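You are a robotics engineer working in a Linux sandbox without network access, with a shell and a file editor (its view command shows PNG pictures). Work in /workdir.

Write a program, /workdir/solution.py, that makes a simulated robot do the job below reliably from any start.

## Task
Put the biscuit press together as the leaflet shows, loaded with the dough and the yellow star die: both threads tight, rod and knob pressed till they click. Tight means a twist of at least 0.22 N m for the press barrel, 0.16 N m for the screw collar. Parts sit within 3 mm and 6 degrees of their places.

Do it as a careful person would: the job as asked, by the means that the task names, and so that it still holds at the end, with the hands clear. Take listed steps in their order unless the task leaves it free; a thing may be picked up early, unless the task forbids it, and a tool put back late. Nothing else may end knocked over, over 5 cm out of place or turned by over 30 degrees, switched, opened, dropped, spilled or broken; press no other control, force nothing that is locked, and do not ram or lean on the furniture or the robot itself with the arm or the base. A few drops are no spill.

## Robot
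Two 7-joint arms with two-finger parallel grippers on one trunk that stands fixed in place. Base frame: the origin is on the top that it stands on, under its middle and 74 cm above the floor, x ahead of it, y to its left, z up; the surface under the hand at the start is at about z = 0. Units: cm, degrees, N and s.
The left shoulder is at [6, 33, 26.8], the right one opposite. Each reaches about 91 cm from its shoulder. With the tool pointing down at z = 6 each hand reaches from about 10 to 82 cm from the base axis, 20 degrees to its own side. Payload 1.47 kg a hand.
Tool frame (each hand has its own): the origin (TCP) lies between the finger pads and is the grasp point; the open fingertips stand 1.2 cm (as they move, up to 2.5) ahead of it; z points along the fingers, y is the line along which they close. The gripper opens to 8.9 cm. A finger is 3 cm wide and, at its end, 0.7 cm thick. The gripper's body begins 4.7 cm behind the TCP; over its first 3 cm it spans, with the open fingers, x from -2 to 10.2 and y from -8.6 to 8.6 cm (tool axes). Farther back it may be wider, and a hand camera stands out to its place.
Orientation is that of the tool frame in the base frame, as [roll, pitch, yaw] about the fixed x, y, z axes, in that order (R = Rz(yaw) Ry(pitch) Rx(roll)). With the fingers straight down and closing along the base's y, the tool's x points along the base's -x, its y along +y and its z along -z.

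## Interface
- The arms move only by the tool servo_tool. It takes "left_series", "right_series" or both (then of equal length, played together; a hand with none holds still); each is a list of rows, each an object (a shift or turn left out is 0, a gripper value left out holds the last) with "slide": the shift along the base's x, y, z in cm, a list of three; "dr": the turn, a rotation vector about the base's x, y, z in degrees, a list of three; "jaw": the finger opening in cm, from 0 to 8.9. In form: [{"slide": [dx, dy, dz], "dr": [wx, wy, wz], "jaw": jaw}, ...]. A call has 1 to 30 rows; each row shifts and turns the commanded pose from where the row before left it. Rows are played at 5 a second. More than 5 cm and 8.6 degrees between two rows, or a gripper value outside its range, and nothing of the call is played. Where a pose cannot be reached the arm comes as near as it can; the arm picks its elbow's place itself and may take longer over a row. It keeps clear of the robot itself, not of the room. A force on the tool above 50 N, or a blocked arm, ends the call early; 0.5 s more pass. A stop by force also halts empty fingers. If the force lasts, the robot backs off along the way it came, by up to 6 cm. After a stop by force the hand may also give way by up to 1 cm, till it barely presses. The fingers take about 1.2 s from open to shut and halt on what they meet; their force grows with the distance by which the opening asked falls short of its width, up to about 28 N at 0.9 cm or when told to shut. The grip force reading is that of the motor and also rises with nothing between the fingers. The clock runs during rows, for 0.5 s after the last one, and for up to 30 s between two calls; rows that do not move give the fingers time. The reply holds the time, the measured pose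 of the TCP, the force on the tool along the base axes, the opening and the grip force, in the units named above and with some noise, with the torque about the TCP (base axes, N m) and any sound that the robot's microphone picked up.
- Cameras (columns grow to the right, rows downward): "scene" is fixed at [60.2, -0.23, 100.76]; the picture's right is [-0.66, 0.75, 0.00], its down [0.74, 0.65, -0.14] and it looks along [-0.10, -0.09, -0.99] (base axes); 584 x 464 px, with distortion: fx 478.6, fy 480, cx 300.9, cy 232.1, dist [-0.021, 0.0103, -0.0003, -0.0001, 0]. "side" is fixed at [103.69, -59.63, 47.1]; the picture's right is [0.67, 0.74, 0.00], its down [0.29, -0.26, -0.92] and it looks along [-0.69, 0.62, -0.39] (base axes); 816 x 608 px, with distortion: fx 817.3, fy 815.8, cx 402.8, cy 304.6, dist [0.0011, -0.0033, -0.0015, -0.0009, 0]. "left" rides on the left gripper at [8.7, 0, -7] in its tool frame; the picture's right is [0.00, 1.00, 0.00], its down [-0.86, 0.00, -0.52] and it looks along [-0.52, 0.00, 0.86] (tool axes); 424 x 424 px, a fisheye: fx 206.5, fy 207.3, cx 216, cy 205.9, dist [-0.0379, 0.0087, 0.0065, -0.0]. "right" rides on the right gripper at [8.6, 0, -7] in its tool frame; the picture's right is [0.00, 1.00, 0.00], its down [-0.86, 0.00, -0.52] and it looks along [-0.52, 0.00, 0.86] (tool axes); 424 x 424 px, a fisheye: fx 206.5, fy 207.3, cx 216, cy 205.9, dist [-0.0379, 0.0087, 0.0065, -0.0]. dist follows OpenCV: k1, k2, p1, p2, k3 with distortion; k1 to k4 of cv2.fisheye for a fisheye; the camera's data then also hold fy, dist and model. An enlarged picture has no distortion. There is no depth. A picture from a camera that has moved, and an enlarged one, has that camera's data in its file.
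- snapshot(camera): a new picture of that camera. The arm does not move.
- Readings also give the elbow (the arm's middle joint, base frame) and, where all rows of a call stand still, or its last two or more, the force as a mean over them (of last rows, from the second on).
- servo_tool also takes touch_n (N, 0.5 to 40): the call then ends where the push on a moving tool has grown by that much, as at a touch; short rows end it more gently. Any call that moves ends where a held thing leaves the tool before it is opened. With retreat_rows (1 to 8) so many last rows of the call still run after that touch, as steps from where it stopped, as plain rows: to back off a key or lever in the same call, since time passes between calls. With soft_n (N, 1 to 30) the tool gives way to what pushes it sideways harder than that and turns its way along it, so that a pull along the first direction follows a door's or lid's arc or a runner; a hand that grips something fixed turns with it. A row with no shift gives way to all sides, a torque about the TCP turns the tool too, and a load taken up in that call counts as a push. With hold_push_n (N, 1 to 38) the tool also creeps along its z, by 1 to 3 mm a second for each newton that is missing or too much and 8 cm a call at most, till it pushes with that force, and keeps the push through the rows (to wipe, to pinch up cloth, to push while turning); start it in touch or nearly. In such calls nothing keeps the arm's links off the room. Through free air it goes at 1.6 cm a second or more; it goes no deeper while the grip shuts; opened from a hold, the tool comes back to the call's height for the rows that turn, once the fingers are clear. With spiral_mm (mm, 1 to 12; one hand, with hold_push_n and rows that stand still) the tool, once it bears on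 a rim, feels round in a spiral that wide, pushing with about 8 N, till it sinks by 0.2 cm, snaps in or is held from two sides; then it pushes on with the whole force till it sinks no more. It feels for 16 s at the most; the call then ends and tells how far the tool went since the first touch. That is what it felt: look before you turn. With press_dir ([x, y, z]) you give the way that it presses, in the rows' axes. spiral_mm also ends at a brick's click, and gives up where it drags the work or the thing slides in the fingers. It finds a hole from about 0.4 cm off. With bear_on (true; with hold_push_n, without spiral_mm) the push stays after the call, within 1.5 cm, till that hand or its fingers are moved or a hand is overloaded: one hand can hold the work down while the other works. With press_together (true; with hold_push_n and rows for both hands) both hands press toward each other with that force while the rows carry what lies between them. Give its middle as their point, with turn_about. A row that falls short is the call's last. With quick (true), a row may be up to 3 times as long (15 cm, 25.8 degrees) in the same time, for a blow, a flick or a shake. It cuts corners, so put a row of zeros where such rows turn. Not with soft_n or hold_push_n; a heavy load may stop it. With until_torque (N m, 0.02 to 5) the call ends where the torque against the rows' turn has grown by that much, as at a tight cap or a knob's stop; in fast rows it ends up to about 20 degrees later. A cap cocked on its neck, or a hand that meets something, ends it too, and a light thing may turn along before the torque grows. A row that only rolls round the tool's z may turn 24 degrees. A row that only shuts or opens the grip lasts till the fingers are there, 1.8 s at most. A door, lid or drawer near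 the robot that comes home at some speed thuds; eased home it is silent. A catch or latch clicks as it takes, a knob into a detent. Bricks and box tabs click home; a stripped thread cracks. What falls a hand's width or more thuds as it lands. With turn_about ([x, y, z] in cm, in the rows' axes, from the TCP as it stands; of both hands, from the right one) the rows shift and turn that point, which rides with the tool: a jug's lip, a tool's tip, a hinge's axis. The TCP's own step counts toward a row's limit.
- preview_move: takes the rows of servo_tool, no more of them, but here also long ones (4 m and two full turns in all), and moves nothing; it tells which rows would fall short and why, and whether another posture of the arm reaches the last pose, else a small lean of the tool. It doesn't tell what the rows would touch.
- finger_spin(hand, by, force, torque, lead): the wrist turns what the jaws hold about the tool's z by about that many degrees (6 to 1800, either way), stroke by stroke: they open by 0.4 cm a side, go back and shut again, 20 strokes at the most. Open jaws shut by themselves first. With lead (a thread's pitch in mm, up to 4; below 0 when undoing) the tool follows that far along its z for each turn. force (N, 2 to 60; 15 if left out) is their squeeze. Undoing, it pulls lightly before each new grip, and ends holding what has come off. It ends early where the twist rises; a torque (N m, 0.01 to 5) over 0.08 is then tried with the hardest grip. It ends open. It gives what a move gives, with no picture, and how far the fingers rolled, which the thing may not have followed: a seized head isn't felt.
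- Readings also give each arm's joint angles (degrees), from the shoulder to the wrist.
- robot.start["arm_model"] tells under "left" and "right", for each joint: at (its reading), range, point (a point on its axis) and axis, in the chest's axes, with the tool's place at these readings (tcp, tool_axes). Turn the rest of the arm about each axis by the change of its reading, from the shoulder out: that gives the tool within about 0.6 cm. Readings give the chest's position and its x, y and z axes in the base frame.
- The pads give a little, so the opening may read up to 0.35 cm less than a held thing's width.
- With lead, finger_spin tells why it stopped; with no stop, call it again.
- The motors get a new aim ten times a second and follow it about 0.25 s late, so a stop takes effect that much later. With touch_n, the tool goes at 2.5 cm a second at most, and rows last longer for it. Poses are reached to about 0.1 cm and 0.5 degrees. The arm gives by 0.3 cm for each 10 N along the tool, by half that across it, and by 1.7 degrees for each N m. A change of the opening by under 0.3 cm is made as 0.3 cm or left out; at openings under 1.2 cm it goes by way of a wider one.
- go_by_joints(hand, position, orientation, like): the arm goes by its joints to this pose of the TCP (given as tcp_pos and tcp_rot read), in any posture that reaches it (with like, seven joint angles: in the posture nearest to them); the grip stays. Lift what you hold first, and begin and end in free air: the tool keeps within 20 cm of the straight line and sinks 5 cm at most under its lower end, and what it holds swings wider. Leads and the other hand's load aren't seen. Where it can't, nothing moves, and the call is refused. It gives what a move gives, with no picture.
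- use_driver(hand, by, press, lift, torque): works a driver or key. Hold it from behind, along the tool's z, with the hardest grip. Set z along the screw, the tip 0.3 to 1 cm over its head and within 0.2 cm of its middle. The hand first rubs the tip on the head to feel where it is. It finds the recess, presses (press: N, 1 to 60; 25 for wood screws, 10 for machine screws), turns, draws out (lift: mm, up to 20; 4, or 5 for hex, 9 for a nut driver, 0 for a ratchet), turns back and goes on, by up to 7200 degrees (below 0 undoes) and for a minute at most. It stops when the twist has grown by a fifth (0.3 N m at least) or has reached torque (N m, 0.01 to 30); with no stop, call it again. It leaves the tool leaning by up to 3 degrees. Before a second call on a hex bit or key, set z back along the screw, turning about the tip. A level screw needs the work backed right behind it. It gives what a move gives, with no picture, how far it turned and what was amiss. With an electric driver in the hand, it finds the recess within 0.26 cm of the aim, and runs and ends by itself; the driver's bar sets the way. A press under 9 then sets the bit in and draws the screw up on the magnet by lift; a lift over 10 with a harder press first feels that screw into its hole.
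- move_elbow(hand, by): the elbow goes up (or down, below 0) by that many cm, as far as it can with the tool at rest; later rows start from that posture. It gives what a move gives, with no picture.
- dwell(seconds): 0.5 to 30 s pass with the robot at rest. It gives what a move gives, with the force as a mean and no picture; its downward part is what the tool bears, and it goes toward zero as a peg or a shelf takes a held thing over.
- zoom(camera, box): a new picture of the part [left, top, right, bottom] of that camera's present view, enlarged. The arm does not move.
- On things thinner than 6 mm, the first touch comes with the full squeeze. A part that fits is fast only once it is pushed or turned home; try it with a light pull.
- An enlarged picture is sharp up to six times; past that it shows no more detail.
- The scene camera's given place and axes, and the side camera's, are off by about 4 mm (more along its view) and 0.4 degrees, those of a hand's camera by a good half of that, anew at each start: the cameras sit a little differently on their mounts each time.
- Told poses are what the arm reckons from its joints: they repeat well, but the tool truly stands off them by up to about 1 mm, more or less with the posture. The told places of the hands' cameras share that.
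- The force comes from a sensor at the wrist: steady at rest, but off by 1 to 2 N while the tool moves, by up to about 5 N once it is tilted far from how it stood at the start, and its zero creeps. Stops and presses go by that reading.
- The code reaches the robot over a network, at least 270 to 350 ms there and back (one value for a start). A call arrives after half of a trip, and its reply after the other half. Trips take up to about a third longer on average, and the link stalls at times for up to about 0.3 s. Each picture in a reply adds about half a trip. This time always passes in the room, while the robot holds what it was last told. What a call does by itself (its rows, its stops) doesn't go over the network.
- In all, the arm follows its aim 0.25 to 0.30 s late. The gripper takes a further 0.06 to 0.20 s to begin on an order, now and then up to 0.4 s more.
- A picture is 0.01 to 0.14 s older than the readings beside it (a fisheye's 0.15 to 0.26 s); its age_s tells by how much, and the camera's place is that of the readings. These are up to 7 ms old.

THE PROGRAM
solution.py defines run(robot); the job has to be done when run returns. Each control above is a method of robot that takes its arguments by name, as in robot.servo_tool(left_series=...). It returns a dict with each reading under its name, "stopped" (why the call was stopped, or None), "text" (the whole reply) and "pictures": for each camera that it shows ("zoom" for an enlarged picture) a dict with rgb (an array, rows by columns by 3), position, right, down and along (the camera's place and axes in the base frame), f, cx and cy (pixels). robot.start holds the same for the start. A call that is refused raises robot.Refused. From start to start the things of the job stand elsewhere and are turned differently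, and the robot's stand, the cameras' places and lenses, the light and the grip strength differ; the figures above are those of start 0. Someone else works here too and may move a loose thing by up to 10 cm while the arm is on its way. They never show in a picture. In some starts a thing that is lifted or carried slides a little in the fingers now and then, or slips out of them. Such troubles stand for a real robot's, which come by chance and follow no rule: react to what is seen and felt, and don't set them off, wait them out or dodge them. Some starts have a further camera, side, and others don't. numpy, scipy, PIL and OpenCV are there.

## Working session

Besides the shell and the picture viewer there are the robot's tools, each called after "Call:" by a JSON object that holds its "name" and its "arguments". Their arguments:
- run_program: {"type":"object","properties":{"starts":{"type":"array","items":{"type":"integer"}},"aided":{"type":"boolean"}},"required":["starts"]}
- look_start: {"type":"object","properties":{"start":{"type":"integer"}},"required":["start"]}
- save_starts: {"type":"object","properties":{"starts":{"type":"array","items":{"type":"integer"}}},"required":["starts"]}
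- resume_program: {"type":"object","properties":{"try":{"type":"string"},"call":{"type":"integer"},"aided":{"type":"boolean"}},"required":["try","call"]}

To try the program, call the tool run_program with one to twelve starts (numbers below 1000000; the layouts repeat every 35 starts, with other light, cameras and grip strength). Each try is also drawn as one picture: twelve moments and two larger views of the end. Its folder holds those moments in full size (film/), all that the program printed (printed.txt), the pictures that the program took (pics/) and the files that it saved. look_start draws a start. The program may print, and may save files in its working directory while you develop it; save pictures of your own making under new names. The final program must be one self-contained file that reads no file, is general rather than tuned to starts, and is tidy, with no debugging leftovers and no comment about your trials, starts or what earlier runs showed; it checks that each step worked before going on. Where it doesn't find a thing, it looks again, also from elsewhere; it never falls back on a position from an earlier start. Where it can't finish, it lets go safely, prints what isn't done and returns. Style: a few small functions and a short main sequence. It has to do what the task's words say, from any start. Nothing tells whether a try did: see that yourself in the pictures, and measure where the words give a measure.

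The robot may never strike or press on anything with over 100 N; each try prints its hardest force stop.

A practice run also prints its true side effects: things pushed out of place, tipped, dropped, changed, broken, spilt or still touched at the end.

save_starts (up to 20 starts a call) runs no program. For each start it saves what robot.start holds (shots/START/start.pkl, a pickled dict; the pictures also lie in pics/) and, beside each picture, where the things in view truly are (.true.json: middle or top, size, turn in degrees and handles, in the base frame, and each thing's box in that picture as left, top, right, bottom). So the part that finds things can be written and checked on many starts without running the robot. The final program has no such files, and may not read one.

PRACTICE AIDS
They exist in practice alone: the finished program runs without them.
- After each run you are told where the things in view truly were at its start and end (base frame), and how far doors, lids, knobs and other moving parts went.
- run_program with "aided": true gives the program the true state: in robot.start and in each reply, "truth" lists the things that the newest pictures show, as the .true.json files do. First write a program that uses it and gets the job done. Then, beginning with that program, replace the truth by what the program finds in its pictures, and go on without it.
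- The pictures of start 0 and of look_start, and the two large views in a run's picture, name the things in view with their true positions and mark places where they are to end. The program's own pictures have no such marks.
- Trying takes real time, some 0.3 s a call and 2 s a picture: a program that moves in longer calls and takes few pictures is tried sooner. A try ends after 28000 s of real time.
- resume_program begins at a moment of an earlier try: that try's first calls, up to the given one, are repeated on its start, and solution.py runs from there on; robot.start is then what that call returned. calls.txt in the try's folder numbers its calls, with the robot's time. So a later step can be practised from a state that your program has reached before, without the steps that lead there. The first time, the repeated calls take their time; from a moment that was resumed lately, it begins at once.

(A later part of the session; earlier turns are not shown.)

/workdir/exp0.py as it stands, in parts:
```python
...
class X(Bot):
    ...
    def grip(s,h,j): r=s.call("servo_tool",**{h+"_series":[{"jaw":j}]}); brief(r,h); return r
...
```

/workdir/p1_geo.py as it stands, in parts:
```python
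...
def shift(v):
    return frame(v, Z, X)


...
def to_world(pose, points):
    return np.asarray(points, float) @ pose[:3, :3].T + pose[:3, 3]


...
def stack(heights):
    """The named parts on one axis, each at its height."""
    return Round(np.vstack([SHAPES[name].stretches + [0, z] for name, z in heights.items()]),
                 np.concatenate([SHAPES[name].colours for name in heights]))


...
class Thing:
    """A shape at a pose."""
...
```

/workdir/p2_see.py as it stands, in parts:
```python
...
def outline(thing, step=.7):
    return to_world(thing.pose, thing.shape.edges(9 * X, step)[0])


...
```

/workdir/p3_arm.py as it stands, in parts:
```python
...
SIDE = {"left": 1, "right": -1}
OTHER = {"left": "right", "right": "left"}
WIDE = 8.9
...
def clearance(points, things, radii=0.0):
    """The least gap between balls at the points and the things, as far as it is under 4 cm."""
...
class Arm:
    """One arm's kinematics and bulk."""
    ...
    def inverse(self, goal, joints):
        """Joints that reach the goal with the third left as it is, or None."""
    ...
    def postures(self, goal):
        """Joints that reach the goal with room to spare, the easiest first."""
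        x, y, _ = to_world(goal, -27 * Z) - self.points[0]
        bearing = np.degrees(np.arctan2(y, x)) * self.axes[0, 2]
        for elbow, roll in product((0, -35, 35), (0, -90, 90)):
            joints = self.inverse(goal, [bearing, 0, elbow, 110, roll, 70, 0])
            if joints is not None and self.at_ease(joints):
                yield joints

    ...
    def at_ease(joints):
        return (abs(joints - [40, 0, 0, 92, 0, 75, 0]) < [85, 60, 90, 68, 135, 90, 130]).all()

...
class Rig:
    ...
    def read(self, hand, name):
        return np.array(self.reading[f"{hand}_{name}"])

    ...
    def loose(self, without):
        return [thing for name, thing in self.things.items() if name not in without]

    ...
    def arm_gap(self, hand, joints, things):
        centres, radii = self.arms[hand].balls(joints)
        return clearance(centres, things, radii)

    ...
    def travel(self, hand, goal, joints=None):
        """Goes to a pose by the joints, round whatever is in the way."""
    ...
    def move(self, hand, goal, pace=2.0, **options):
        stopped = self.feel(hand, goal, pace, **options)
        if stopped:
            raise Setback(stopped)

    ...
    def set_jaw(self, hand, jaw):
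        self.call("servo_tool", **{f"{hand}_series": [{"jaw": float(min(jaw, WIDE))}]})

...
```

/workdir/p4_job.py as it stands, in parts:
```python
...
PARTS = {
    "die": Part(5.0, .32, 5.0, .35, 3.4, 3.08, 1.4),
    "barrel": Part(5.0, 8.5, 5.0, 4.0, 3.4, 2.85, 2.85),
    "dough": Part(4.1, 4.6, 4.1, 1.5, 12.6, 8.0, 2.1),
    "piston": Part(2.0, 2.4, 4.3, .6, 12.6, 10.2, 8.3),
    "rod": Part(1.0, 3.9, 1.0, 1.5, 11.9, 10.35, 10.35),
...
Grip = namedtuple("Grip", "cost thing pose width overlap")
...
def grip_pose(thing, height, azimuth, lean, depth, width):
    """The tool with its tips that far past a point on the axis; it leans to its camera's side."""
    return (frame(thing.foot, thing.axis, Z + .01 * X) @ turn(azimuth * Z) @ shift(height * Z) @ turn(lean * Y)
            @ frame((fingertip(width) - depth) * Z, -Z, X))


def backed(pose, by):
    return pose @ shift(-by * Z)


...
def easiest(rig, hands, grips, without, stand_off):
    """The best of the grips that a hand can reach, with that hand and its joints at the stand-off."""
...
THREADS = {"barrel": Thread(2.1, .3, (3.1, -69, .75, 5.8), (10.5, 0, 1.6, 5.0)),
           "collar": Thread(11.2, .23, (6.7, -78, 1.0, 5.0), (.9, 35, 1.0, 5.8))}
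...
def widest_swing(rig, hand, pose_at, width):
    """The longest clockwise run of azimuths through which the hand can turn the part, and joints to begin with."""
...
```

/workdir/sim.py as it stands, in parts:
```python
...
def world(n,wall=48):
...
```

```bash
cd /workdir && cat p4_job.py
```

```text
# ---------------------------------------------------------------- finding things

SURE = {"spring": .62, "rod": .6, "dough": .65}     # the least match that tells a thing from others
MIDDLE = np.array([42.0, 0, 0])


def map_room(rig, view):
    """Finds what stays put: the leaflet on its stand, the boards with their fittings, and the wall."""
    leaflet, boards = find_flat("leaflet", view)[:1], find_flat("board", view)[:2]
    if len(leaflet + boards) < 3 or min(map(score, leaflet + boards)) < .45:
        raise Setback("the leaflet and the two boards were not all found")
    board = max(boards, key=lambda thing: thing.foot[1]).pose
    rig.wall = max(rig.wall, view.at_height(view.table_top(), 0)[:, 1].max())
    rig.floors += [Thing(Box((-12.8, -9.8, -1), (12.8, 9.8, 1)), thing.pose) for thing in boards]
    rig.fixtures = [*leaflet, Thing(Box((-20, -21, 0), (-5, 21, 1)), leaflet[0].pose @ turn(-60.5 * Y)),
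                    Thing(Box((-50, rig.wall, 0), (90, 99, 150)), np.eye(4)),
                    Thing(SHAPES["peg"], board @ shift([-8, -4, 1])), Thing(SHAPES["socket"], board @ shift([-8, 5, 1]))]
    rig.things["rod"] = Thing(STANDING_ROD, rig.fixtures[-1].pose)


def settle(rig, name, thing, eye):
    """The thing moved along the line of sight till it rests on the table, a board or a die's pedestal."""
    points = outline(thing, .3)
    lowest = points[:, 2].min()
    under = points[points[:, 2] < lowest + .3].mean(0) * [1, 1, 0] + Z / 2
    level = 0 if clearance(under[None], rig.floors) > -.3 else 2 if "die" in name and lowest > 1.4 else 1
    sight = thing.middle - eye
    return thing.moved(shift(sight / sight[2] * (level - lowest)))


def mark(thing):
    return to_world(thing.pose, thing.shape.mark)


def find(rig, name, shape, camera, view):
    """Looks closely at the thing's last place and at each patch of its colour; gives the thing or None."""
    others, found = rig.loose([name]), []
    places = [mark(rig.things[name])] if name in rig.things else []
    patches = blobs(view, shape, 6, others + rig.fixtures[:1])
    poses = [pose for tilt in RESTS.get(name, (0,))[:2] for pose in rest_poses(name, shape, tilt)]
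    rough = sorted((search(poses, view, point, 2.5) for point in patches), key=score, reverse=True)
    for point in places + [mark(thing) for thing in rough[:3] if thing.score > .35]:
        close = rig.look(camera, point, 2 * shape.reach + 2, [name])
        found.append(settle(rig, name, recognise(name, shape, [close], point), close.eye))
        if found[-1].score > SURE.get(name, .76) + .05:
            break
    return max((thing for thing in found if thing.score > SURE.get(name, .76)), key=score, default=None)


def find_from_elsewhere(rig, name, shape):
    """Goes over the table with the hands' cameras."""
    for hand in SIDE:
        for x, y in ((42, 34), (56, 34), (56, 12), (42, 12)):
            point = np.array([x, SIDE[hand] * y, 0])
            rig.travel(hand, frame([x, np.clip(point[1], -50, rig.wall - 15), 32], -Z, X))
            thing = find(rig, name, shape, hand, rig.look(hand, point, 17, [name]))
            if thing:
                return thing
        rig.park(hand)
    raise Setback(f"the {name} was not found")


def true_up(rig):
    """Learns how far the scene camera is off, from where the hands' cameras see the press."""
    press = rig.things["press"]
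    seen = [fit(press, [rig.look(hand, outline(press), 4, ["press"])], (2, 2, .01, .01, .01, .01), 2.5) for hand in SIDE]
    offsets = [thing.foot - press.foot for thing in seen if thing.score > .6]
    rig.drift = np.mean(offsets or [np.zeros(3)], axis=0)
    rig.things = {name: thing.moved(shift(rig.drift)) for name, thing in rig.things.items()}
    rig.floors, rig.fixtures = ([thing.moved(shift(rig.drift)) for thing in group] for group in (rig.floors, rig.fixtures))


def survey(rig, *needed):
    """Brings the map of the table up to date, and makes sure of the things that are needed next."""
    for hand in SIDE:
        rig.park(hand)
    first = not rig.fixtures
    view = rig.look("scene", MIDDLE, 100, list(rig.things))
    if first:
        map_room(rig, view)
        view.screens = view.screens + rig.fixtures[:1]
    taken = [*rig.built, *(name for name, _ in rig.held.values())]
    shapes = {"press": stack(rig.built)} | {name: SHAPES[name] for name in [*PARTS, "blue die", "pink die"] if name not in taken}
    for name, shape in shapes.items():
        known = rig.things.get(name)
        if name in needed or known is None or view.match(known, .8).score < .55:
            thing = find(rig, name, shape, "scene", view)
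            if thing or name in needed:
                rig.things[name] = thing or find_from_elsewhere(rig, name, shape)
    if first:
        rig.fixtures += [Thing(SHAPES["peg"], shift(thing.foot - 2 * Z)) for name, thing in rig.things.items() if "die" in name]
        true_up(rig)


# ---------------------------------------------------------------- taking a part

# width, tip: what the fingers close on at the part's top, and how high on it their tips then stand.
# girth, low: the same for the middle of a grip that leaves the top free for the other hand.
# meets, drop, seat: the height of its foot as it first meets the press, as it is let go, and as it then sits.
Part = namedtuple("Part", "width tip girth low meets drop seat")
PARTS = {
    "die": Part(5.0, .32, 5.0, .35, 3.4, 3.08, 1.4),
    "barrel": Part(5.0, 8.5, 5.0, 4.0, 3.4, 2.85, 2.85),
    "dough": Part(4.1, 4.6, 4.1, 1.5, 12.6, 8.0, 2.1),
    "piston": Part(2.0, 2.4, 4.3, .6, 12.6, 10.2, 8.3),
    "rod": Part(1.0, 3.9, 1.0, 1.5, 11.9, 10.35, 10.35),
    "collar": Part(5.8, .8, 5.8, .9, 19.45, 13.5, 11.95),
    "spring": Part(1.9, 3.5, 1.9, 1.2, 20.85, 13.7, 13.7),
    "knob": Part(4.0, 1.4, 2.1, .6, 20.85, 19.55, 19.55),
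}
EITHER_WAY_UP = ("die", "dough", "spring")
SLACK = 2.6                                     # how much wider than a part the fingers come at it
Grip = namedtuple("Grip", "cost thing pose width overlap")
chance = np.random.default_rng(0)               # so that a second attempt need not repeat the first


def grip_pose(thing, height, azimuth, lean, depth, width):
    """The tool with its tips that far past a point on the axis; it leans to its camera's side."""
    return (frame(thing.foot, thing.axis, Z + .01 * X) @ turn(azimuth * Z) @ shift(height * Z) @ turn(lean * Y)
            @ frame((fingertip(width) - depth) * Z, -Z, X))


def backed(pose, by):
    return pose @ shift(-by * Z)


def top_grips(name, thing):
    part = PARTS[name]
    return [Grip(0, thing, grip_pose(thing, part.tip, azimuth, 0, 0, part.width), part.width,
                 SHAPES[name].height - part.tip) for azimuth in range(0, 360, 15)]


def low_grips(name, thing):
    part = PARTS[name]
    return [Grip(5 - depth + abs(lean) / 100, thing, grip_pose(thing, part.low, azimuth, lean, depth, part.girth),
                 part.girth, depth + SHAPES[name].radius)
            for azimuth, lean, depth in product(range(0, 360, 15), (90, -90, 110, -110, 130, -130, 180), (1.1, .7, .4))]


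def room(rig, pose, width, things):
    """How much room the gripper has as it comes in open and then shuts."""
    wide = gripper_points(min(width + SLACK, WIDE))
    points = to_world(pose, np.vstack([gripper_points(width), wide, wide[::3] - 3 * Z, wide[::3] - 7 * Z]))
    return min(clearance(points, things), 6 * clearance(points, rig.floors), 1.5)


def easiest(rig, hands, grips, without, stand_off):
    """The best of the grips that a hand can reach, with that hand and its joints at the stand-off."""
    things, options = rig.fixtures + rig.loose(without), []
    for grip in grips:
        gap = room(rig, grip.pose, grip.width, things)
        for hand in hands if gap > .1 else ():
            effort = (np.linalg.norm(turn_between(rig.pose(hand), grip.pose)) / 200
                      + abs(grip.pose[1, 3] - 20 * SIDE[hand]) / 60 + chance.uniform(0, .05))
            options.append((grip.cost + effort + 1 / (gap + .1), hand, grip))
    for _, hand, grip in sorted(options, key=lambda option: option[0])[:80]:
        joints = rig.posture(hand, [backed(grip.pose, grip.overlap + stand_off), grip.pose], rig.around(hand, without))
        if joints is not None:
            return hand, grip, joints
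    raise Setback("there is no room for a grip")


def grips_on_table(name, thing):
    ways = [thing] + [thing.moved(turn(180 * thing.pose[:3, 0], thing.middle))] * (name in EITHER_WAY_UP)
    grips = [grip for way in ways for grip in top_grips(name, way) + low_grips(name, way)]
    return [grip._replace(cost=grip.cost + angle(grip.pose[:3, 2], -Z) / 60) for grip in grips if grip.pose[2, 2] < -.7]


def in_jaws(rig, hand, thing):
    """The thing in the tool's frame, as the shut fingers centre it."""
    thing = thing.moved(np.linalg.inv(rig.pose(hand)))
    return thing.moved(shift(-thing.middle[1] * Y) @ swing(thing.axis, thing.axis * [1, 0, 1], thing.middle))


def close_on(rig, hand, name, grip):
    rig.move(hand, grip.pose, .4, touch_n=6)
    rig.set_jaw(hand, grip.width - .6 if name == "dough" else 0)
    if not grip.width - .8 < rig.jaw(hand) < grip.width + .4:
        raise Setback(f"the fingers missed the {name}")
    rig.held[hand] = name, in_jaws(rig, hand, Thing(SHAPES[name], grip.thing.pose))


def pick_up(rig, name):
    """Takes a part from the table, looking at it twice on the way in."""
    hands, views = list(SIDE), []
    for stand_off in (13, 4, 3):
        hand, grip, joints = easiest(rig, hands, grips_on_table(name, rig.things[name]), [name], stand_off)
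        hands = [hand]
        if abs(rig.jaw(hand) - min(grip.width + SLACK, WIDE)) > .4:
            rig.set_jaw(hand, grip.width + SLACK)
        rig.travel(hand, backed(grip.pose, grip.overlap + stand_off), joints)
        if len(views) < 2:
            views.append(rig.look(hand, outline(grip.thing), 2.5, [name]))
            thing = recognise(name, SHAPES[name], views, mark(grip.thing))
            if thing.score < SURE.get(name, .76) - .12:
                raise Setback(f"the {name} is no longer where it was")
            rig.things[name] = settle(rig, name, thing, views[-1].eye)
    close_on(rig, hand, name, grip)
    del rig.things[name]
    rig.slide(hand, 9 * Z, 1.0)


def meeting(rig, giver, grip):
    """Where the giver can hold its part out for that grip of the other hand: the motion there, and joints."""
    taker, given = OTHER[giver], rig.pose(giver)
    towards, away = -given[:3, 2], -grip.pose[:3, 2]
    now = frame(grip.thing.middle, towards - away, towards + away + .01 * given[:3, 0])
    things = rig.floors + rig.fixtures + rig.loose(())
    for z, roll, x, yaw in product((24, 30, 36), (0, 30, -30, 90, -90, 180), (48, 55), (0, 20, -20)):
        motion = frame([x, 0, z], heading(90 * SIDE[giver] + yaw), Z) @ turn(roll * Z) @ np.linalg.inv(now)
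        poses = {giver: [motion @ given, backed(motion @ given, 9)],
                 taker: [backed(motion @ grip.pose, grip.overlap + 10), motion @ grip.pose]}
        if all(clearance(to_world(pose, gripper_points(WIDE)), things) > 3 for way in poses.values() for pose in way):
            joints = {hand: rig.posture(hand, way, things) for hand, way in poses.items()}
            if all(found is not None for found in joints.values()):
                return motion, joints
    return None


def hand_over(rig, giver, name):
    """Passes a part that lay on its side or on its head to the other hand, which takes it by the top."""
    taker, fingers = OTHER[giver], gripper(rig.pose(giver), rig.jaw(giver))
    grips = [grip._replace(cost=-min(clearance(to_world(grip.pose, gripper_points(grip.width)), fingers), .2) * 20
                           - abs(grip.pose[:3, 1] @ rig.pose(giver)[:3, 1]) + grip.pose[:3, 0] @ rig.pose(giver)[:3, 2] * -.1)
             for grip in top_grips(name, rig.load(giver))]
    for grip in sorted(grips, key=lambda grip: grip.cost)[:3]:
        plan = meeting(rig, giver, grip)
        if plan:
            break
    else:
        raise Setback("the hands cannot meet")
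    motion, joints = plan
    rig.travel(giver, motion @ rig.pose(giver), joints[giver])
    rig.set_jaw(taker, grip.width + SLACK)
    rig.travel(taker, backed(motion @ grip.pose, grip.overlap + 10), joints[taker])
    views = []
    for stand_off in (3.5, 2.5):
        thing = rig.load(giver)
        views.append(rig.look(taker, outline(thing), 2))
        thing = fit(thing, views, (.7, .7, .7, 8, 8, 8), 1.5)
        if thing.score < .45:
            raise Setback(f"the {name} is not seen in the fingers")
        rig.held[giver] = name, in_jaws(rig, giver, thing)
        thing = rig.load(giver)
        pose = frame(thing.foot + thing.axis * (PARTS[name].tip + fingertip(grip.width)), -thing.axis,
                     (motion @ grip.pose)[:3, 0])
        rig.move(taker, backed(pose, grip.overlap + stand_off))
    close_on(rig, taker, name, grip._replace(thing=thing, pose=pose))
    del rig.held[giver]
    rig.set_jaw(giver, rig.jaw(giver) + SLACK)
    rig.back_off(giver, 9)
    rig.park(giver)


def fetch(rig, name):
    """Gets the part into a hand, held by its top; tells which hand that is."""
    if not rig.held:
        pick_up(rig, name)
    (hand, (_, thing)), = rig.held.items()
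    if angle(thing.axis, -Z) < 45:
        return hand
    hand_over(rig, hand, name)
    return OTHER[hand]


# ---------------------------------------------------------------- putting a part in

def watch(rig, hand, point):
    """Brings a hand's camera to where it sees the point from the side; tells from which azimuth."""
    things = rig.around(hand)
    for distance, rise, azimuth in product((32, 27), (30, 42), np.array([90, 70, 110, 50]) * SIDE[hand]):
        pose = frame(0 * Z, -heading(azimuth, 68 - rise), heading(azimuth))
        pose = shift(point + distance * heading(azimuth, 90 - rise) - (pose @ rig.mounts[hand])[:3, 3]) @ pose
        joints = rig.posture(hand, [pose], things)
        if joints is not None and rig.gap(hand, joints, things) > 3:
            rig.set_jaw(hand, WIDE)
            rig.travel(hand, pose, joints)
            return azimuth
    raise Setback("there is no place from which to watch the press")


def two_views(rig, hand, things):
    """From the working hand, which is trusted only sideways, and from the watching one."""
    points = np.vstack([outline(thing) for thing in things])
    return [rig.look(hand, points, 1.5, ["press"], (.03, 1)), rig.look(OTHER[hand], points, 2, ["press"])]


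def over_press(rig, hand, azimuth=None):
    """The tool's pose that holds its part upright, a little over the press."""
    press, thing, pose = rig.things["press"], rig.load(hand), rig.pose(hand)
    if azimuth is not None:
        upright = frame(0 * Z, -Z, heading(azimuth)) @ np.linalg.inv(pose)
        thing, pose = thing.moved(upright), upright @ pose
    lean = swing(thing.axis, Z, thing.foot) if angle(thing.axis, Z) > 2 else np.eye(4)
    return shift(press.foot + (press.shape.height + 2) * Z - thing.foot) @ lean @ pose


def line_up(rig, hand, name):
    """Holds the part over the press, and moves it till both cameras see the two in line."""
    watcher, press = OTHER[hand], rig.things["press"]
    azimuth = watch(rig, watcher, to_world(press.pose, press.shape.height * Z))
    for swivel in (-55, -70, -40, 55, -125):
        pose = over_press(rig, hand, azimuth + swivel * SIDE[watcher])
        way = [pose, shift(Z * (PARTS[name].drop - press.shape.height - 2)) @ pose]
        joints = rig.posture(hand, way, rig.around(hand))
        if joints is not None:
            break
    rig.travel(hand, pose, joints)
    for _ in range(5):
        press, thing = rig.things["press"], rig.load(hand)
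        views = two_views(rig, hand, [press, thing])
        press = fit(press, views, (2, 2, 1, .5, .5, .5), 2.0)
        thing = fit(thing, views, (1, 1, 1, 5, 5, 5), 1.2)
        if min(press.score, thing.score) < .5:
            raise Setback(f"the {name} is not seen over the press")
        mouth = to_world(press.pose, PARTS[name].meets * Z)
        sag = Z * (mouth[2] - PARTS[name].meets)
        rig.things["press"] = Thing(press.shape, shift(mouth * [1, 1, 0]))
        rig.held[hand] = name, thing.moved(np.linalg.inv(rig.pose(hand)) @ shift(-sag))
        rig.move(hand, over_press(rig, hand), 1.0)
        if np.linalg.norm((mouth - thing.foot)[:2]) < .15 and angle(thing.axis, Z) < 2.5:
            return
    raise Setback(f"the {name} did not come into line")


def click_home(rig, hand, depth):
    """Presses down in short steps till a click is heard."""
    rest = rig.read(hand, "ft_force")[2]
    for _ in range(int(depth / .2)):
        rig.slide(hand, -.2 * Z)
        if "snap" in str(rig.reading.get("heard")):
            return True
        if rig.read(hand, "ft_force")[2] > 42:
            break
    return False


def put_in(rig, hand, name):
    part = PARTS[name]
    line_up(rig, hand, name)
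    above = rig.pose(hand)
    rig.feel(hand, shift(Z * (part.drop - .3 - rig.load(hand).foot[2])) @ above, .15, touch_n=4)
    if rig.load(hand).foot[2] > max(part.meets - .5, part.drop + .5):
        raise Setback(f"the {name} caught on the way in")
    if name in ("rod", "knob") and not click_home(rig, hand, 3):
        raise Setback(f"the {name} did not click")
    rig.slide(hand, .1 * Z)
    rig.set_jaw(hand, part.width + 2)
    del rig.held[hand]
    rig.built[name] = part.seat
    rig.things["press"] = Thing(stack(rig.built), rig.things["press"].pose)
    rig.move(hand, above)
    views = two_views(rig, hand, [rig.things["press"]])
    fit(rig.things["press"], views, (1, 1, 1, .5, .5, .5), 1.0)


# ---------------------------------------------------------------- screwing

# home: the part's height when tight; torque: what it is tightened to, in N m.
# held: height, lean, depth and width of the grip that holds the press; turned: of the grip on the part.
Thread = namedtuple("Thread", "home torque held turned")
THREADS = {"barrel": Thread(2.1, .3, (3.1, -69, .75, 5.8), (10.5, 0, 1.6, 5.0)),
           "collar": Thread(11.2, .23, (6.7, -78, 1.0, 5.0), (.9, 35, 1.0, 5.8))}
PITCH = .3


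def steady(rig, thread):
    """Takes hold of the press from the side; tells with which hand."""
    hands, (height, lean, depth, width) = list(SIDE), thread.held
    for stand_off in (9, 2.5):
        press = rig.things["press"]
        grips = [Grip(0, press, grip_pose(press, height, azimuth, lean, depth, width), width, 4) for azimuth in range(0, 360, 10)]
        hand, grip, joints = easiest(rig, hands, grips, ["press"], stand_off)
        hands = [hand]
        rig.set_jaw(hand, WIDE)
        rig.travel(hand, backed(grip.pose, grip.overlap + stand_off), joints)
        view = rig.look(hand, outline(press), 2.5, ["press"])
        press = fit(press, [view], (2, 2, .01, .01, .01, .01), 2.0)
        if press.score < .55:
            raise Setback("the press is no longer where it was")
        rig.things["press"] = press
    pose = shift(press.foot - grip.thing.foot) @ grip.pose
    rig.move(hand, backed(pose, 5))
    rig.move(hand, pose, .4, touch_n=6)
    rig.set_jaw(hand, 0)
    if abs(rig.jaw(hand) - width) > .4:
        raise Setback("the fingers missed the press")
    sideways = rig.pose(hand)[:3, 1]
    rig.things["press"] = press.moved(shift(sideways * (sideways @ (rig.pose(hand)[:3, 3] - press.foot)) * [1, 1, 0]))
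    return hand


def widest_swing(rig, hand, pose_at, width):
    """The longest clockwise run of azimuths through which the hand can turn the part, and joints to begin with."""
    things, arm, best = rig.around(hand, ["press"]), rig.arms[hand], ([], None)
    free = {azimuth for azimuth in range(0, 360, 10)
            if clearance(to_world(pose_at(azimuth), gripper_points(width + 1.6)), things) > 1}
    for first in sorted(free):
        joints = begin = rig.posture(hand, [backed(pose_at(first), 12), pose_at(first)], things)
        run = []
        while joints is not None and len(run) < 13 and (first - 10 * len(run)) % 360 in free:
            joints = arm.inverse(pose_at(first - 10 * len(run)), joints)
            if joints is None or not Arm.at_ease(joints) or rig.arm_gap(hand, joints, things) < 2:
                break
            run.append(first - 10 * len(run))
        if len(run) > len(best[0]):
            best = run, begin
    if len(best[0]) < 4:
        raise Setback("there is no room to turn the part")
    return best[0][0], best[0][-1], best[1]


def twist(rig, hand, rest):
    """The torque about the press's axis that the hand bears, beyond what it bore at rest."""
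    force, torque = rig.wrench(hand) - rest
    return abs(torque[2] + np.cross(rig.pose(hand)[:3, 3] - rig.things["press"].foot, force)[2] / 100)


def tighten(rig, name):
    """One hand holds the press while the other screws the part down, stroke by stroke."""
    thread = THREADS[name]
    height, lean, depth, width = thread.turned
    holder = steady(rig, thread)
    hand, tight = OTHER[holder], 0

    def pose_at(azimuth):
        return grip_pose(rig.things["press"], rig.built[name] + height, azimuth, lean, depth, width)

    first, last, joints = widest_swing(rig, hand, pose_at, width)
    rig.set_jaw(hand, width + 1.6)
    rig.travel(hand, backed(pose_at(first), 12), joints)
    rig.move(hand, pose_at(first), .5, touch_n=6)
    for _ in range(1500 // (first - last)):
        rest, own = rig.wrench(holder), np.array(rig.read(hand, "ft_force"))
        rig.set_jaw(hand, 0)
        if abs(rig.jaw(hand) - width) > .4:
            raise Setback(f"the fingers missed the {name}")
        now, torque = first, 0
        while now > last + 3 and torque < thread.torque:
            before = rig.pose(hand)
            rig.follow(hand, [pose_at(a) for a in np.arange(now, last - 1, -3)[1:]], until_torque=thread.torque)
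            turned = -turn_between(before, rig.pose(hand))[2]
            now -= max(turned, 1)
            rig.built[name] = max(thread.home, rig.built[name] - PITCH * turned / 360)
            torque = twist(rig, holder, rest)
        tight = tight + 1 if torque >= thread.torque else 0
        rig.set_jaw(hand, width + 1.6)
        if tight == 2:
            break
        rig.follow(hand, [pose_at(a) for a in np.linspace(now, first, 2 + int((first - now) / 8))[1:]])
    else:
        raise Setback(f"the {name} did not come tight")
    rig.back_off(hand, 12)
    rig.park(hand)
    rig.set_jaw(holder, WIDE)
    rig.back_off(holder, 9)
    rig.built[name] = thread.home
    rig.things["press"] = Thing(stack(rig.built), rig.things["press"].pose)


# ---------------------------------------------------------------- the job

def free_hands(rig):
    """Lets go of all but a part that is still held, and draws both hands back."""
    for hand in SIDE:
        if hand not in rig.held:
            rig.set_jaw(hand, rig.jaw(hand) + 2)
    for hand in SIDE:
        if rig.gap(hand, rig.read(hand, "joint angles"), rig.around(hand)) < 3:
            rig.feel(hand, backed(rig.pose(hand), 10), 1.0)


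def do_step(rig, name):
    if name not in rig.built:
        survey(rig, "press", name)
        put_in(rig, fetch(rig, name), name)
    if name in THREADS:
        survey(rig, "press")
        tighten(rig, name)


def persist(rig, name):
    for _ in range(6):
        try:
            do_step(rig, name)
            return True
        except Setback as setback:
            print(f"{name}: {setback}")
            free_hands(rig)
    return False


def run(robot):
    rig = Rig(robot)
    left = list(PARTS)
    while left and persist(rig, left[0]):
        left.pop(0)
    for hand in SIDE:
        rig.park(hand)
    print(f"Not done: {', '.join(left)}." if left else "The press is together.")
```

```bash
cd /workdir && cat dbg.py sim.py vt.py mk.sh
```

```text
# ================= development aids (not part of the final program)
import time as _time, traceback as _tb, pickle as _pk
np.set_printoptions(precision=2, suppress=True, linewidth=220)
_LOG = open("log.txt", "w"); _N = [0, 0]; _TRUTH = {}; _RIG = []
_NAME = {"press foot ring": "ring", "star die": "die", "press barrel": "barrel", "chilled dough log": "dough", "piston": "piston",
         "plunger rod": "rod", "screw collar": "collar", "long spring": "spring", "palm knob": "knob"}
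def log(*a):
    print(f"[{_N[0]}]", *a, file=_LOG, flush=True)
def _shape_name(sh):
    if sh is STANDING_ROD: return "rod"
    return next((n for n, s in SHAPES.items() if s is sh), "press")
_call = Rig.call
def call(self, control, **k):
    _N[0] += 1
    if not _RIG: _RIG.append(self)
    try: r = _call(self, control, **k)
    except Setback as e:
        log("REFUSED", control, e, {a: np.round(b, 1) for a, b in k.items() if a in ("position", "like")}); raise
    for t in r.get("truth", []):
        if t["name"] in _NAME: _TRUTH[_NAME[t["name"]]] = t
    if control in ("servo_tool", "go_by_joints"):
        h = k.get("hand") or ("left" if "left_series" in k else "right")
        rows = k.get(h + "_series", [])
        what = f"jaw {rows[0]['jaw']:.1f}" if rows and "jaw" in rows[0] else f"{len(rows)} rows" if rows else "joints"
        log(f"t{r['time']:.0f}", h[0].upper(), what, self.read(h, "tcp_pos"), "F", self.read(h, "ft_force"), "Mz", r[h + "_moment"][2], "op", r[h + "_opening"], r[h + "_grip_force"],
            "q", np.round(self.read(h, "joint angles")).astype(int), "HEARD " + str(r["heard"]) if r.get("heard") else "", "STOP " + r["stopped"][:110] if r["stopped"] else "",
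            "|".join(l[:120] for l in r["text"].split("\n") if not l.startswith(("left_", "right_", "chest", "time:", "stopped in", "heard")) and "joints allow" not in l))
    return r
Rig.call = call
_look = Rig.look
def look(self, camera, *a, **k):
    v = _look(self, camera, *a, **k); v.tag = f"{_N[0]:03d}_{camera}"; v.drawn = []
    return v
Rig.look = look
def _draw(v, t):
    v.drawn.append(t)
    im = v.rgb.clip(0, 255).astype(np.uint8)[:, :, ::-1].copy()
    for t, c in zip(v.drawn[-2:], [(0, 255, 0), (255, 255, 0)]):
        for u in v.edges(t, t.shape.reach / 12)[1]: cv2.circle(im, (int(u[0] * 16), int(u[1] * 16)), 10, c, -1, cv2.LINE_AA, 4)
    cv2.imwrite(f"o{v.tag}.jpg", im)
def _tell(kind, t, views):
    n = _shape_name(t.shape); tr = _TRUTH.get("ring" if n == "press" else n); d = ""
    if tr: d = f"err {(to_world(t.pose, 1.7 * Z) if n == 'press' else t.middle) - tr['centre']} true tilt {tr.get('tilt', 0)}"
    log("  ", kind, n, f"sc {t.score:.2f} foot", t.foot, f"tilt {angle(t.axis, Z):.1f}", d, [v.tag for v in views])
    for v in views: _draw(v, t)
_fit, _rec, _depth = fit, recognise, [0]
def fit(thing, views, *a, **k):
    t = _fit(thing, views, *a, **k)
    if not _depth[0] and isinstance(t.shape, Round): _tell("fit", t, views)
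    return t
def recognise(name, shape, views, *a, **k):
    _depth[0] += 1
    try: t = _rec(name, shape, views, *a, **k)
    finally: _depth[0] -= 1
    _tell("rec", t, views)
    return t
def _wrap(n, show=False):
    f = globals()[n]
    def g(*a, **k):
        log(">", n, [x for x in a if isinstance(x, str)]) if not show else None
        t0 = _time.process_time()
        try: r = f(*a, **k)
        except Setback as e:
            if not getattr(e, "told", 0): log("SETBACK in", n, e); e.told = 1
            raise
        if show: log("  ", n, "->", show(r), f"{_time.process_time() - t0:.1f}s")
        return r
    globals()[n] = g
for _n in ("do_step", "survey", "pick_up", "hand_over", "line_up", "put_in", "tighten", "steady", "free_hands", "find_from_elsewhere", "click_home"): _wrap(_n)
_wrap("twist", lambda r: f"{r:.3f}")
_wrap("widest_swing", lambda r: r[:2])
_wrap("easiest", lambda r: (r[0], "z", r[1].pose[:3, 2], "x", r[1].pose[:3, 0], np.round(r[2])))
_run = run
def run(robot):
    for t in robot.start.get("truth", []):
        if t["name"] in _NAME: _TRUTH[_NAME[t["name"]]] = t
    try: _run(robot)
    except Exception:
        log(_tb.format_exc()); print(_tb.format_exc()[-600:])
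    log("cpu", _time.process_time())
# offline planning simulator: exec(open('sim.py').read())
exec(open('vt.py').read()); exec(open('p4_job.py').read())
class Fake:
    class Refused(Exception): pass
    def __init__(s,n): s.start=start_of(n)
def set_joints(rig,h,q):
    T=rig.arms[h].forward(np.array(q,float))[0]; r=rig.reading=dict(rig.reading)
    r[h+'_joint angles']=list(q); r[h+'_tcp_pos']=list(T[:3,3]); r[h+'_tcp_rot']=list(Rotation.from_matrix(T[:3,:3]).as_euler('xyz',degrees=True))
def fake_call(rig,control,**k):
    if control=='go_by_joints': set_joints(rig,k['hand'],k['like'])
    if control=='servo_tool':
        h='left' if 'left_series' in k else 'right'
        for row in k[h+'_series']:
            if 'jaw' in row: rig.reading={**rig.reading,h+'_opening':row['jaw']}
            else:
                T=rig.pose(h); q=rig.arms[h].inverse(shift(row['slide'])@turn(row['dr'],T[:3,3])@T,rig.read(h,'joint angles'))
                assert q is not None,'servo unreachable'
                set_joints(rig,h,q)
    return {**rig.reading,'stopped':None}
def world(n,wall=48):
    rig=Rig(Fake(n)); rig.call=lambda c,**k: fake_call(rig,c,**k); T={NAME[k]:v for k,v in truth_of(n).items()}
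    rig.wall=wall
    L=T['leaflet']; a=L['yaw']-90
    base=shift([*L['centre'][:2],0])@turn(a*Z)@shift([9.5,0,0])
    rig.floors+=[Thing(Box((-12.8,-9.8,-1),(12.8,9.8,1)),shift([*T[b]['centre'][:2],0])@turn((T[b]['yaw']-90)*Z)) for b in('die board','rod board')]
    board=rig.floors[-1].pose
    rig.fixtures=[Thing(SHAPES['leaflet'],base@turn(60.5*Y)),Thing(Box((-20,-21,0),(-5,21,1)),base),Thing(Box((-50,wall,0),(90,99,150)),np.eye(4)),
        Thing(SHAPES['peg'],board@shift([-8,-4,1])),Thing(SHAPES['socket'],board@shift([-8,5,1]))]
    for k,t in T.items():
        if k in SHAPES and k!='leaflet':
            rig.things['press' if k=='ring' else k]=placed(SHAPES[k],t['centre'],heading(t['yaw']-90,t.get('tilt',0)))
    for h in SIDE: set_joints(rig,h,next(rig.arms[h].postures(rig.station(h))))
    return rig
import time
from dev import *
from mont import mont
exec(open('p1_geo.py').read()); exec(open('p2_see.py').read())
np.set_printoptions(precision=2,suppress=True,linewidth=200)
NAME={"press foot ring":"ring","star die":"die","press barrel":"barrel","chilled dough log":"dough","piston":"piston","plunger rod":"rod","screw collar":"collar","long spring":"spring","palm knob":"knob","flower die":"blue die","heart die":"pink die","die board":"die board","plunger board":"rod board","biscuit press leaflet":"leaflet"}
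def undist(p):
    p=dict(p); K=np.array([[p['f'],0,p['cx']],[0,p['fy'],p['cy']],[0,0,1]]); K2=K.copy(); K2[1,1]=p['f']
    p['rgb']=cv2.undistort(p['rgb'],K,np.array(p['dist']),None,K2); return p
def tint_of(p,fish=False):
    C=chroma(cv2.GaussianBlur(p['rgb'].astype(np.float32),(0,0),1.5)).reshape(2,-1)
    w=(abs(C[0]+.13)<.12)&(abs(C[1]+.5)<.25)
    return np.array([np.median(C[0][w]),np.percentile(C[1][w],40)])
def draw(view,things,crop=None,up=1):
    im=cv2.resize(view.rgb.clip(0,255).astype(np.uint8)[:,:,::-1],None,fx=up,fy=up,interpolation=cv2.INTER_CUBIC).copy()
    for t,c in zip(things,[(0,255,0),(255,255,0)]*20):
        for u in (view.edges(t,t.shape.reach/12)[1]+.5)*up-.5: cv2.circle(im,(int(u[0]*16),int(u[1]*16)),14,c,-1,cv2.LINE_AA,4)
    return im
def placed(shape,middle,axis):
    return Thing(shape,frame(np.array(middle)-unit(axis)*shape.middle[2],axis))
exec(open('p3_arm.py').read())
def rpose(r,h): 
    T=np.eye(4); T[:3,:3]=Rotation.from_euler('xyz',r[h+'_tcp_rot'],degrees=True).as_matrix(); T[:3,3]=r[h+'_tcp_pos']; return T
#!/bin/sh
# mk.sh [dev]: builds solution.py
cat p1_geo.py p2_see.py p3_arm.py p4_job.py > solution.py
[ "$1" = dev ] && cat dbg.py >> solution.py
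python3 -m py_compile solution.py
DESIGN2: no hand-eye calibration; differential fit own cam (lateral only) + other hand resting as observer. files p1_geo.py p2_see.py p3_arm.py p4_job.py concatenated by mk.sh
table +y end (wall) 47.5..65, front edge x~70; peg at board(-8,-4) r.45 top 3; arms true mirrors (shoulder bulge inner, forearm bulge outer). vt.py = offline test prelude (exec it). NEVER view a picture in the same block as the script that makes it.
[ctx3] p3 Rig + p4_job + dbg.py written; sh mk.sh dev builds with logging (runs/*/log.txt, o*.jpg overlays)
```

View /workdir/start0/pics/000_side.png

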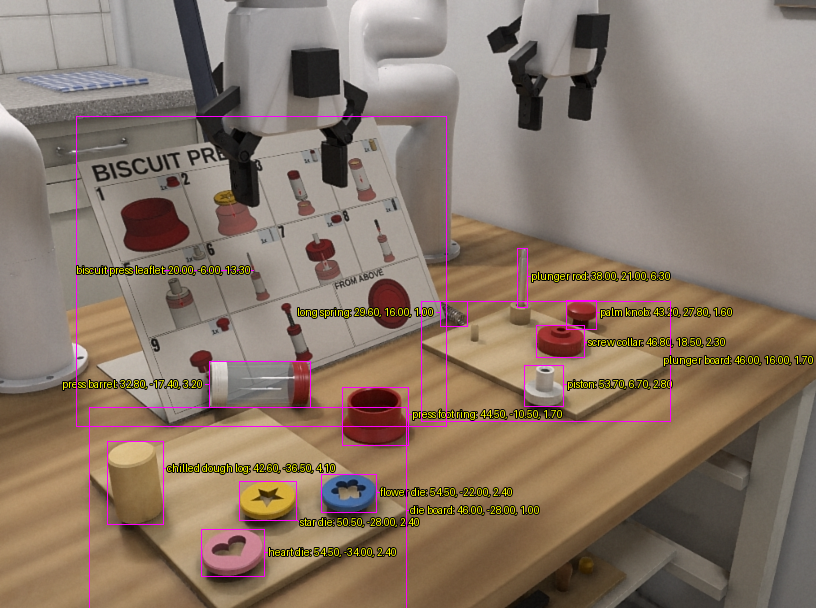

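```bash
cd /workdir && cat dev.py mont.py; ls runs; cat > /tmp/c.py <<'E'
exec(open('sim.py').read())
r=world(5)
for h in SIDE: print(h,r.arms[h].low,r.arms[h].high, r.arms[h].points[0], r.read(h,'joint angles'))
for n in range(20):
    r=world(n); print(n, r.things['press'].foot, r.fixtures[0].foot)
E
python3 - < /tmp/c.py
```

```text
import json,cv2,numpy as np,glob,pickle
def load(f):
    f=f[:-4] if f.endswith('.png') else f
    c=json.load(open(f+'.json'))
    c={k:(np.array(v,float) if isinstance(v,list) else v) for k,v in c.items()}
    c['rgb']=cv2.imread(f+'.png')[:,:,::-1].copy()
    return c
def truth_of(s):
    d={}
    for f in glob.glob(f'shots/{s}/pics/*.true.json'):
        for t in json.load(open(f))['things']: d[t['name']]=t
    return d
def start_of(s): return pickle.load(open(f'shots/{s}/start.pkl','rb'))
def survey(s):
    D=pickle.load(open(f'runs/012_start{s}/survey.pkl','rb'))
    for d in D: d['pic']['rgb']=cv2.imdecode(d['pic']['rgb'],1)
    return D
SURV=[0,1,2,4,6,8,9,12,13,16,18,19]
import sys, cv2, numpy as np
def mont(files, out, cols=3, w=None, labels=None):
    ims=[cv2.imread(f) if isinstance(f,str) else f for f in files]
    if w is None: w=max(i.shape[1] for i in ims)
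    ims=[cv2.resize(i,(w,int(i.shape[0]*w/i.shape[1])),interpolation=cv2.INTER_AREA if i.shape[1]>w else cv2.INTER_CUBIC) for i in ims]
    h=max(i.shape[0] for i in ims)
    rows=(len(ims)+cols-1)//cols
    M=np.zeros((rows*h,cols*w,3),np.uint8)
    for k,i in enumerate(ims):
        i=i.copy()
        t=labels[k] if labels else (files[k].split('/')[-1][:-4] if isinstance(files[k],str) else str(k))
        cv2.putText(i,t,(3,14),0,0.5,(0,0,0),3);cv2.putText(i,t,(3,14),0,0.5,(0,255,255),1)
        M[k//cols*h:k//cols*h+i.shape[0],k%cols*w:k%cols*w+w]=i
    cv2.imwrite(out,M)
if __name__=="__main__":
    mont(sys.argv[4:],sys.argv[1],int(sys.argv[2]),int(sys.argv[3]))
002_start0
003_start0
004_start5
005_start5
006_start5
007_start5
008_start5
009_start5
010_start5
011_start5
012_start0
012_start1
012_start12
012_start13
012_start16
012_start18
012_start19
012_start2
012_start4
012_start6
012_start8
012_start9
013_start5
left [-175. -116. -175.   -3. -175.  -95. -175.] [175. 118. 175. 181. 175. 178. 175.] [ 6.01 33.01 26.8 ] [ -0.01 -37.28   0.   134.5   -0.01  82.78   0.01]
right [-175. -116. -175.   -3. -175.  -95. -175.] [175. 118. 175. 181. 175. 178. 175.] [  5.99 -32.99  26.8 ] [ -9.76 -36.33   0.   133.91  -0.    82.42  -9.8 ]
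0 [ 44.5 -10.5   0. ] [29.5 -6.   0. ]
1 [47.7 -0.2  0. ] [28.2   5.23  0.  ]
2 [43.1 -1.8  0. ] [28.59 -5.23  0.  ]
3 [46.7 -5.2  0. ] [29.1 -3.5  0. ]
4 [45.1 -1.7  0. ] [28.28 -3.74  0.  ]
5 [46.7 -4.3  0. ] [28.89  0.5   0.  ]
6 [44.2  1.   0. ] [28.7 -2.1  0. ]
7 [43.9  2.   0. ] [27.89 -4.57  0.  ]
8 [43.5  2.7  0. ] [30.   2.7  0. ]
9 [43.  -5.5  0. ] [30.09 -4.77  0.  ]
10 [ 42.3 -11.    0. ] [30.6  -6.87  0.  ]
11 [44.5 -8.1  0. ] [28.8 -3.3  0. ]
12 [43.8  1.1  0. ] [30.7 -0.6  0. ]
13 [48.1  1.1  0. ] [29.6  -1.17  0.  ]
14 [43.2 -1.1  0. ] [29.1  -1.57  0.  ]
15 [42.2 -1.3  0. ] [30.  -1.2  0. ]
16 [42.7 -1.4  0. ] [29.7   0.77  0.  ]
17 [ 41.9 -11.6   0. ] [29.39 -1.97  0.  ]
18 [47.5 -5.2  0. ] [29.2  3.8  0. ]
19 [44.3 -0.5  0. ] [28.29 -1.47  0.  ]
```

```bash
cd /workdir && cat > /tmp/c.py <<'E'
exec(open('sim.py').read())
r=world(5); press=r.things['press']; arm=r.arms['right']
for lean in (-69,):
  for haz in (-130,-110,-90,-70,-50,-30,-10,10):
    pose=grip_pose(press,3.1,haz+180,lean,.75,5.8); sols={}
    for el in (0,-30,30,-60,60):
      for roll,pitch,spin in product((90,-90),(70,-60),(0,140,-140)):
        x,y,_=to_world(pose,-27*Z)-arm.points[0]
        q=arm.inverse(pose,[np.degrees(np.arctan2(y,x))*arm.axes[0,2],20,el,100,roll,pitch,spin])
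        if q is not None: sols[tuple(np.round(q/3).astype(int))]=q
    print(lean,haz)
    for q in sols.values():
        m=np.minimum(q-arm.low,arm.high-q).min()
        if m>12 and r.arm_gap('right',q,r.floors+r.fixtures)>.5: print('    ',np.round(q).astype(int),'margin %d floor %.1f fix %.1f'%(m,r.arm_gap('right',q,r.floors),r.arm_gap('right',q,r.fixtures)))
E
python3 - < /tmp/c.py
```

```text
-69 -130
     [-46  54  60 143 154  38 139] margin 20 floor 3.6 fix 2.9
-69 -110
     [  47   29  -30  142  125   73 -161] margin 14 floor 3.0 fix 3.9
     [-59  85  60 148 -17 -20 -89] margin 33 floor 0.6 fix 2.6
     [ -61   92   60  124 -153   -3   42] margin 22 floor 0.7 fix 4.0
-69 -90
     [  10   32    0  129   92   67 -159] margin 15 floor 3.0 fix 4.0
     [  39   36  -30  129  101   82 -158] margin 17 floor 3.0 fix 4.0
     [ -18   36   30  129   83   52 -159] margin 16 floor 3.0 fix 3.2
     [  67   57  -60  131  118  107 -151] margin 24 floor 3.0 fix 3.4
     [ -47   57   60  131   59   26 -148] margin 26 floor 2.9 fix 3.1
-69 -70
     [   9   40    0  113   70   76 -153] margin 22 floor 3.0 fix 4.0
     [  35   45  -30  112   84   93 -156] margin 19 floor 3.0 fix 4.0
     [ -18   45   30  114   55   61 -146] margin 29 floor 3.0 fix 3.1
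     [ -13   76   30   75 -142  -66   45] margin 29 floor 1.3 fix 2.0
     [  58   65  -60  112  104  118 -154] margin 20 floor 3.0 fix 1.2
     [ -46   68   60  118   15   43 -120] margin 49 floor 3.0 fix 3.1
-69 -50
     [  10   50    0   93   54   89 -149] margin 26 floor 3.1 fix 3.0
     [  33   56  -30   91   72  105 -155] margin 19 floor 3.1 fix 3.6
     [ -13   55   30   95   34   77 -138] margin 37 floor 3.1 fix 2.7
     [ -36   76   60   97    0   68 -116] margin 42 floor 3.1 fix 2.9
-69 -30
     [  14   64    0   68   42  106 -147] margin 27 floor 4.0 fix 1.1
     [  31   68  -30   66   63  118 -155] margin 19 floor 4.0 fix 0.9
     [  -4   68   30   70   20   97 -136] margin 39 floor 4.0 fix 1.7
     [ -20   82   60   70   -7   94 -119] margin 35 floor 4.0 fix 2.4
     [ -20   82   60   70   -7   95 -119] margin 35 floor 4.0 fix 2.4
-69 -10
-69 10
```

```bash
cd /workdir && python3 - <<'E'
s=open('p3_arm.py').read()
s=s.replace('''        for elbow, roll in product((0, -35, 35), (0, -90, 90)):
            joints = self.inverse(goal, [bearing, 0, elbow, 110, roll, 70, 0])''','''        for elbow, (roll, spin) in product((0, -30, 30), ((0, 0), (-90, 0), (90, 0), (-90, 140), (90, -140))):
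            joints = self.inverse(goal, [bearing, 0, elbow, 110, roll, 70, spin])''')
s=s.replace("< [85, 60, 90, 68, 135, 90, 130]","< [85, 70, 90, 68, 135, 90, 161]")
open('p3_arm.py','w').write(s)
s=open('p4_job.py').read()
s=s.replace("if joints is None or not Arm.at_ease(joints) or rig.arm_gap(hand, joints, things) < 2:","if joints is None or abs(joints[6]) > 125 or rig.arm_gap(hand, joints, things) < 2:")
open('p4_job.py','w').write(s)
E
cat > /tmp/c.py <<'E'
exec(open('sim.py').read())
import time
def trial(n,name,d=(0,0,0)):
    r=world(n); order=list(PARTS); th=THREADS[name]
    for k in order[:order.index(name)+1]:
        r.built[k]=PARTS[k].seat; r.things.pop(k,None)
    if name=='collar': r.built['barrel']=2.1
    press=r.things['press']=Thing(stack(r.built),shift(d)@r.things['press'].pose)
    if clearance(outline(press),r.fixtures+r.loose(['press'])+r.floors[1:])<.3: return None
    height,lean,depth,width=th.held
    grips=[Grip(0,press,grip_pose(press,height,a,lean,depth,width),width,4) for a in range(0,360,10)]
    try: hand,grip,q=easiest(r,list(SIDE),grips,['press'],9)
    except Setback as e: return 'NOHOLD'
    try: r.set_jaw(hand,WIDE); r.travel(hand,backed(grip.pose,13),q); r.move(hand,grip.pose); r.set_jaw(hand,width)
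    except Setback as e: return 'NOWAY'
    height,lean,depth,width=th.turned
    pose_at=lambda a: grip_pose(press,r.built[name]+height,a,lean,depth,width)
    try: a,b,q2=widest_swing(r,OTHER[hand],pose_at,width)
    except Setback as e: return 'NOSWING',hand,np.round(np.degrees(np.arctan2(-grip.pose[1,2],-grip.pose[0,2])))
    return hand[0],int(np.degrees(np.arctan2(-grip.pose[1,2],-grip.pose[0,2]))),a,a-b
for n in range(20):
    t=time.time(); print(n,trial(n,'barrel'),trial(n,'collar'),'%.1f'%(time.time()-t))
E
python3 - < /tmp/c.py
```

```text
0 ('l', 89, 120, 50) NOWAY 1.7
1 ('l', 99, 130, 50) ('r', -90, 130, 110) 1.3
2 ('l', 40, 60, 40) ('r', -80, 130, 100) 1.2
3 ('NOSWING', 'right', np.float64(120.0)) ('r', -90, 120, 100) 1.5
4 ('l', 49, 80, 50) ('r', -90, 130, 110) 1.2
5 ('r', -50, 330, 50) ('r', -90, 120, 100) 0.9
6 ('r', -100, 280, 50) ('r', -90, 130, 110) 1.2
7 ('r', -100, 280, 50) ('r', -90, 130, 110) 1.3
8 ('l', 70, 100, 50) NOWAY 0.8
9 ('NOSWING', 'right', np.float64(120.0)) ('r', -80, 120, 90) 1.1
10 ('l', 59, 90, 50) ('l', 80, 330, 120) 2.2
11 ('r', -80, 300, 50) ('r', -80, 120, 90) 0.8
12 ('l', 49, 80, 50) NOWAY 1.1
13 ('r', -50, 330, 50) NOWAY 0.9
14 ('l', 40, 60, 40) ('r', -80, 130, 100) 1.2
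15 ('l', 80, 110, 50) ('r', -80, 130, 100) 0.9
16 ('l', 59, 90, 50) ('r', -80, 130, 100) 0.9
17 ('r', -70, 310, 50) ('r', -70, 110, 70) 0.7
18 ('l', 89, 120, 50) NOWAY 1.4
19 ('l', 59, 90, 50) NOWAY 0.9
```

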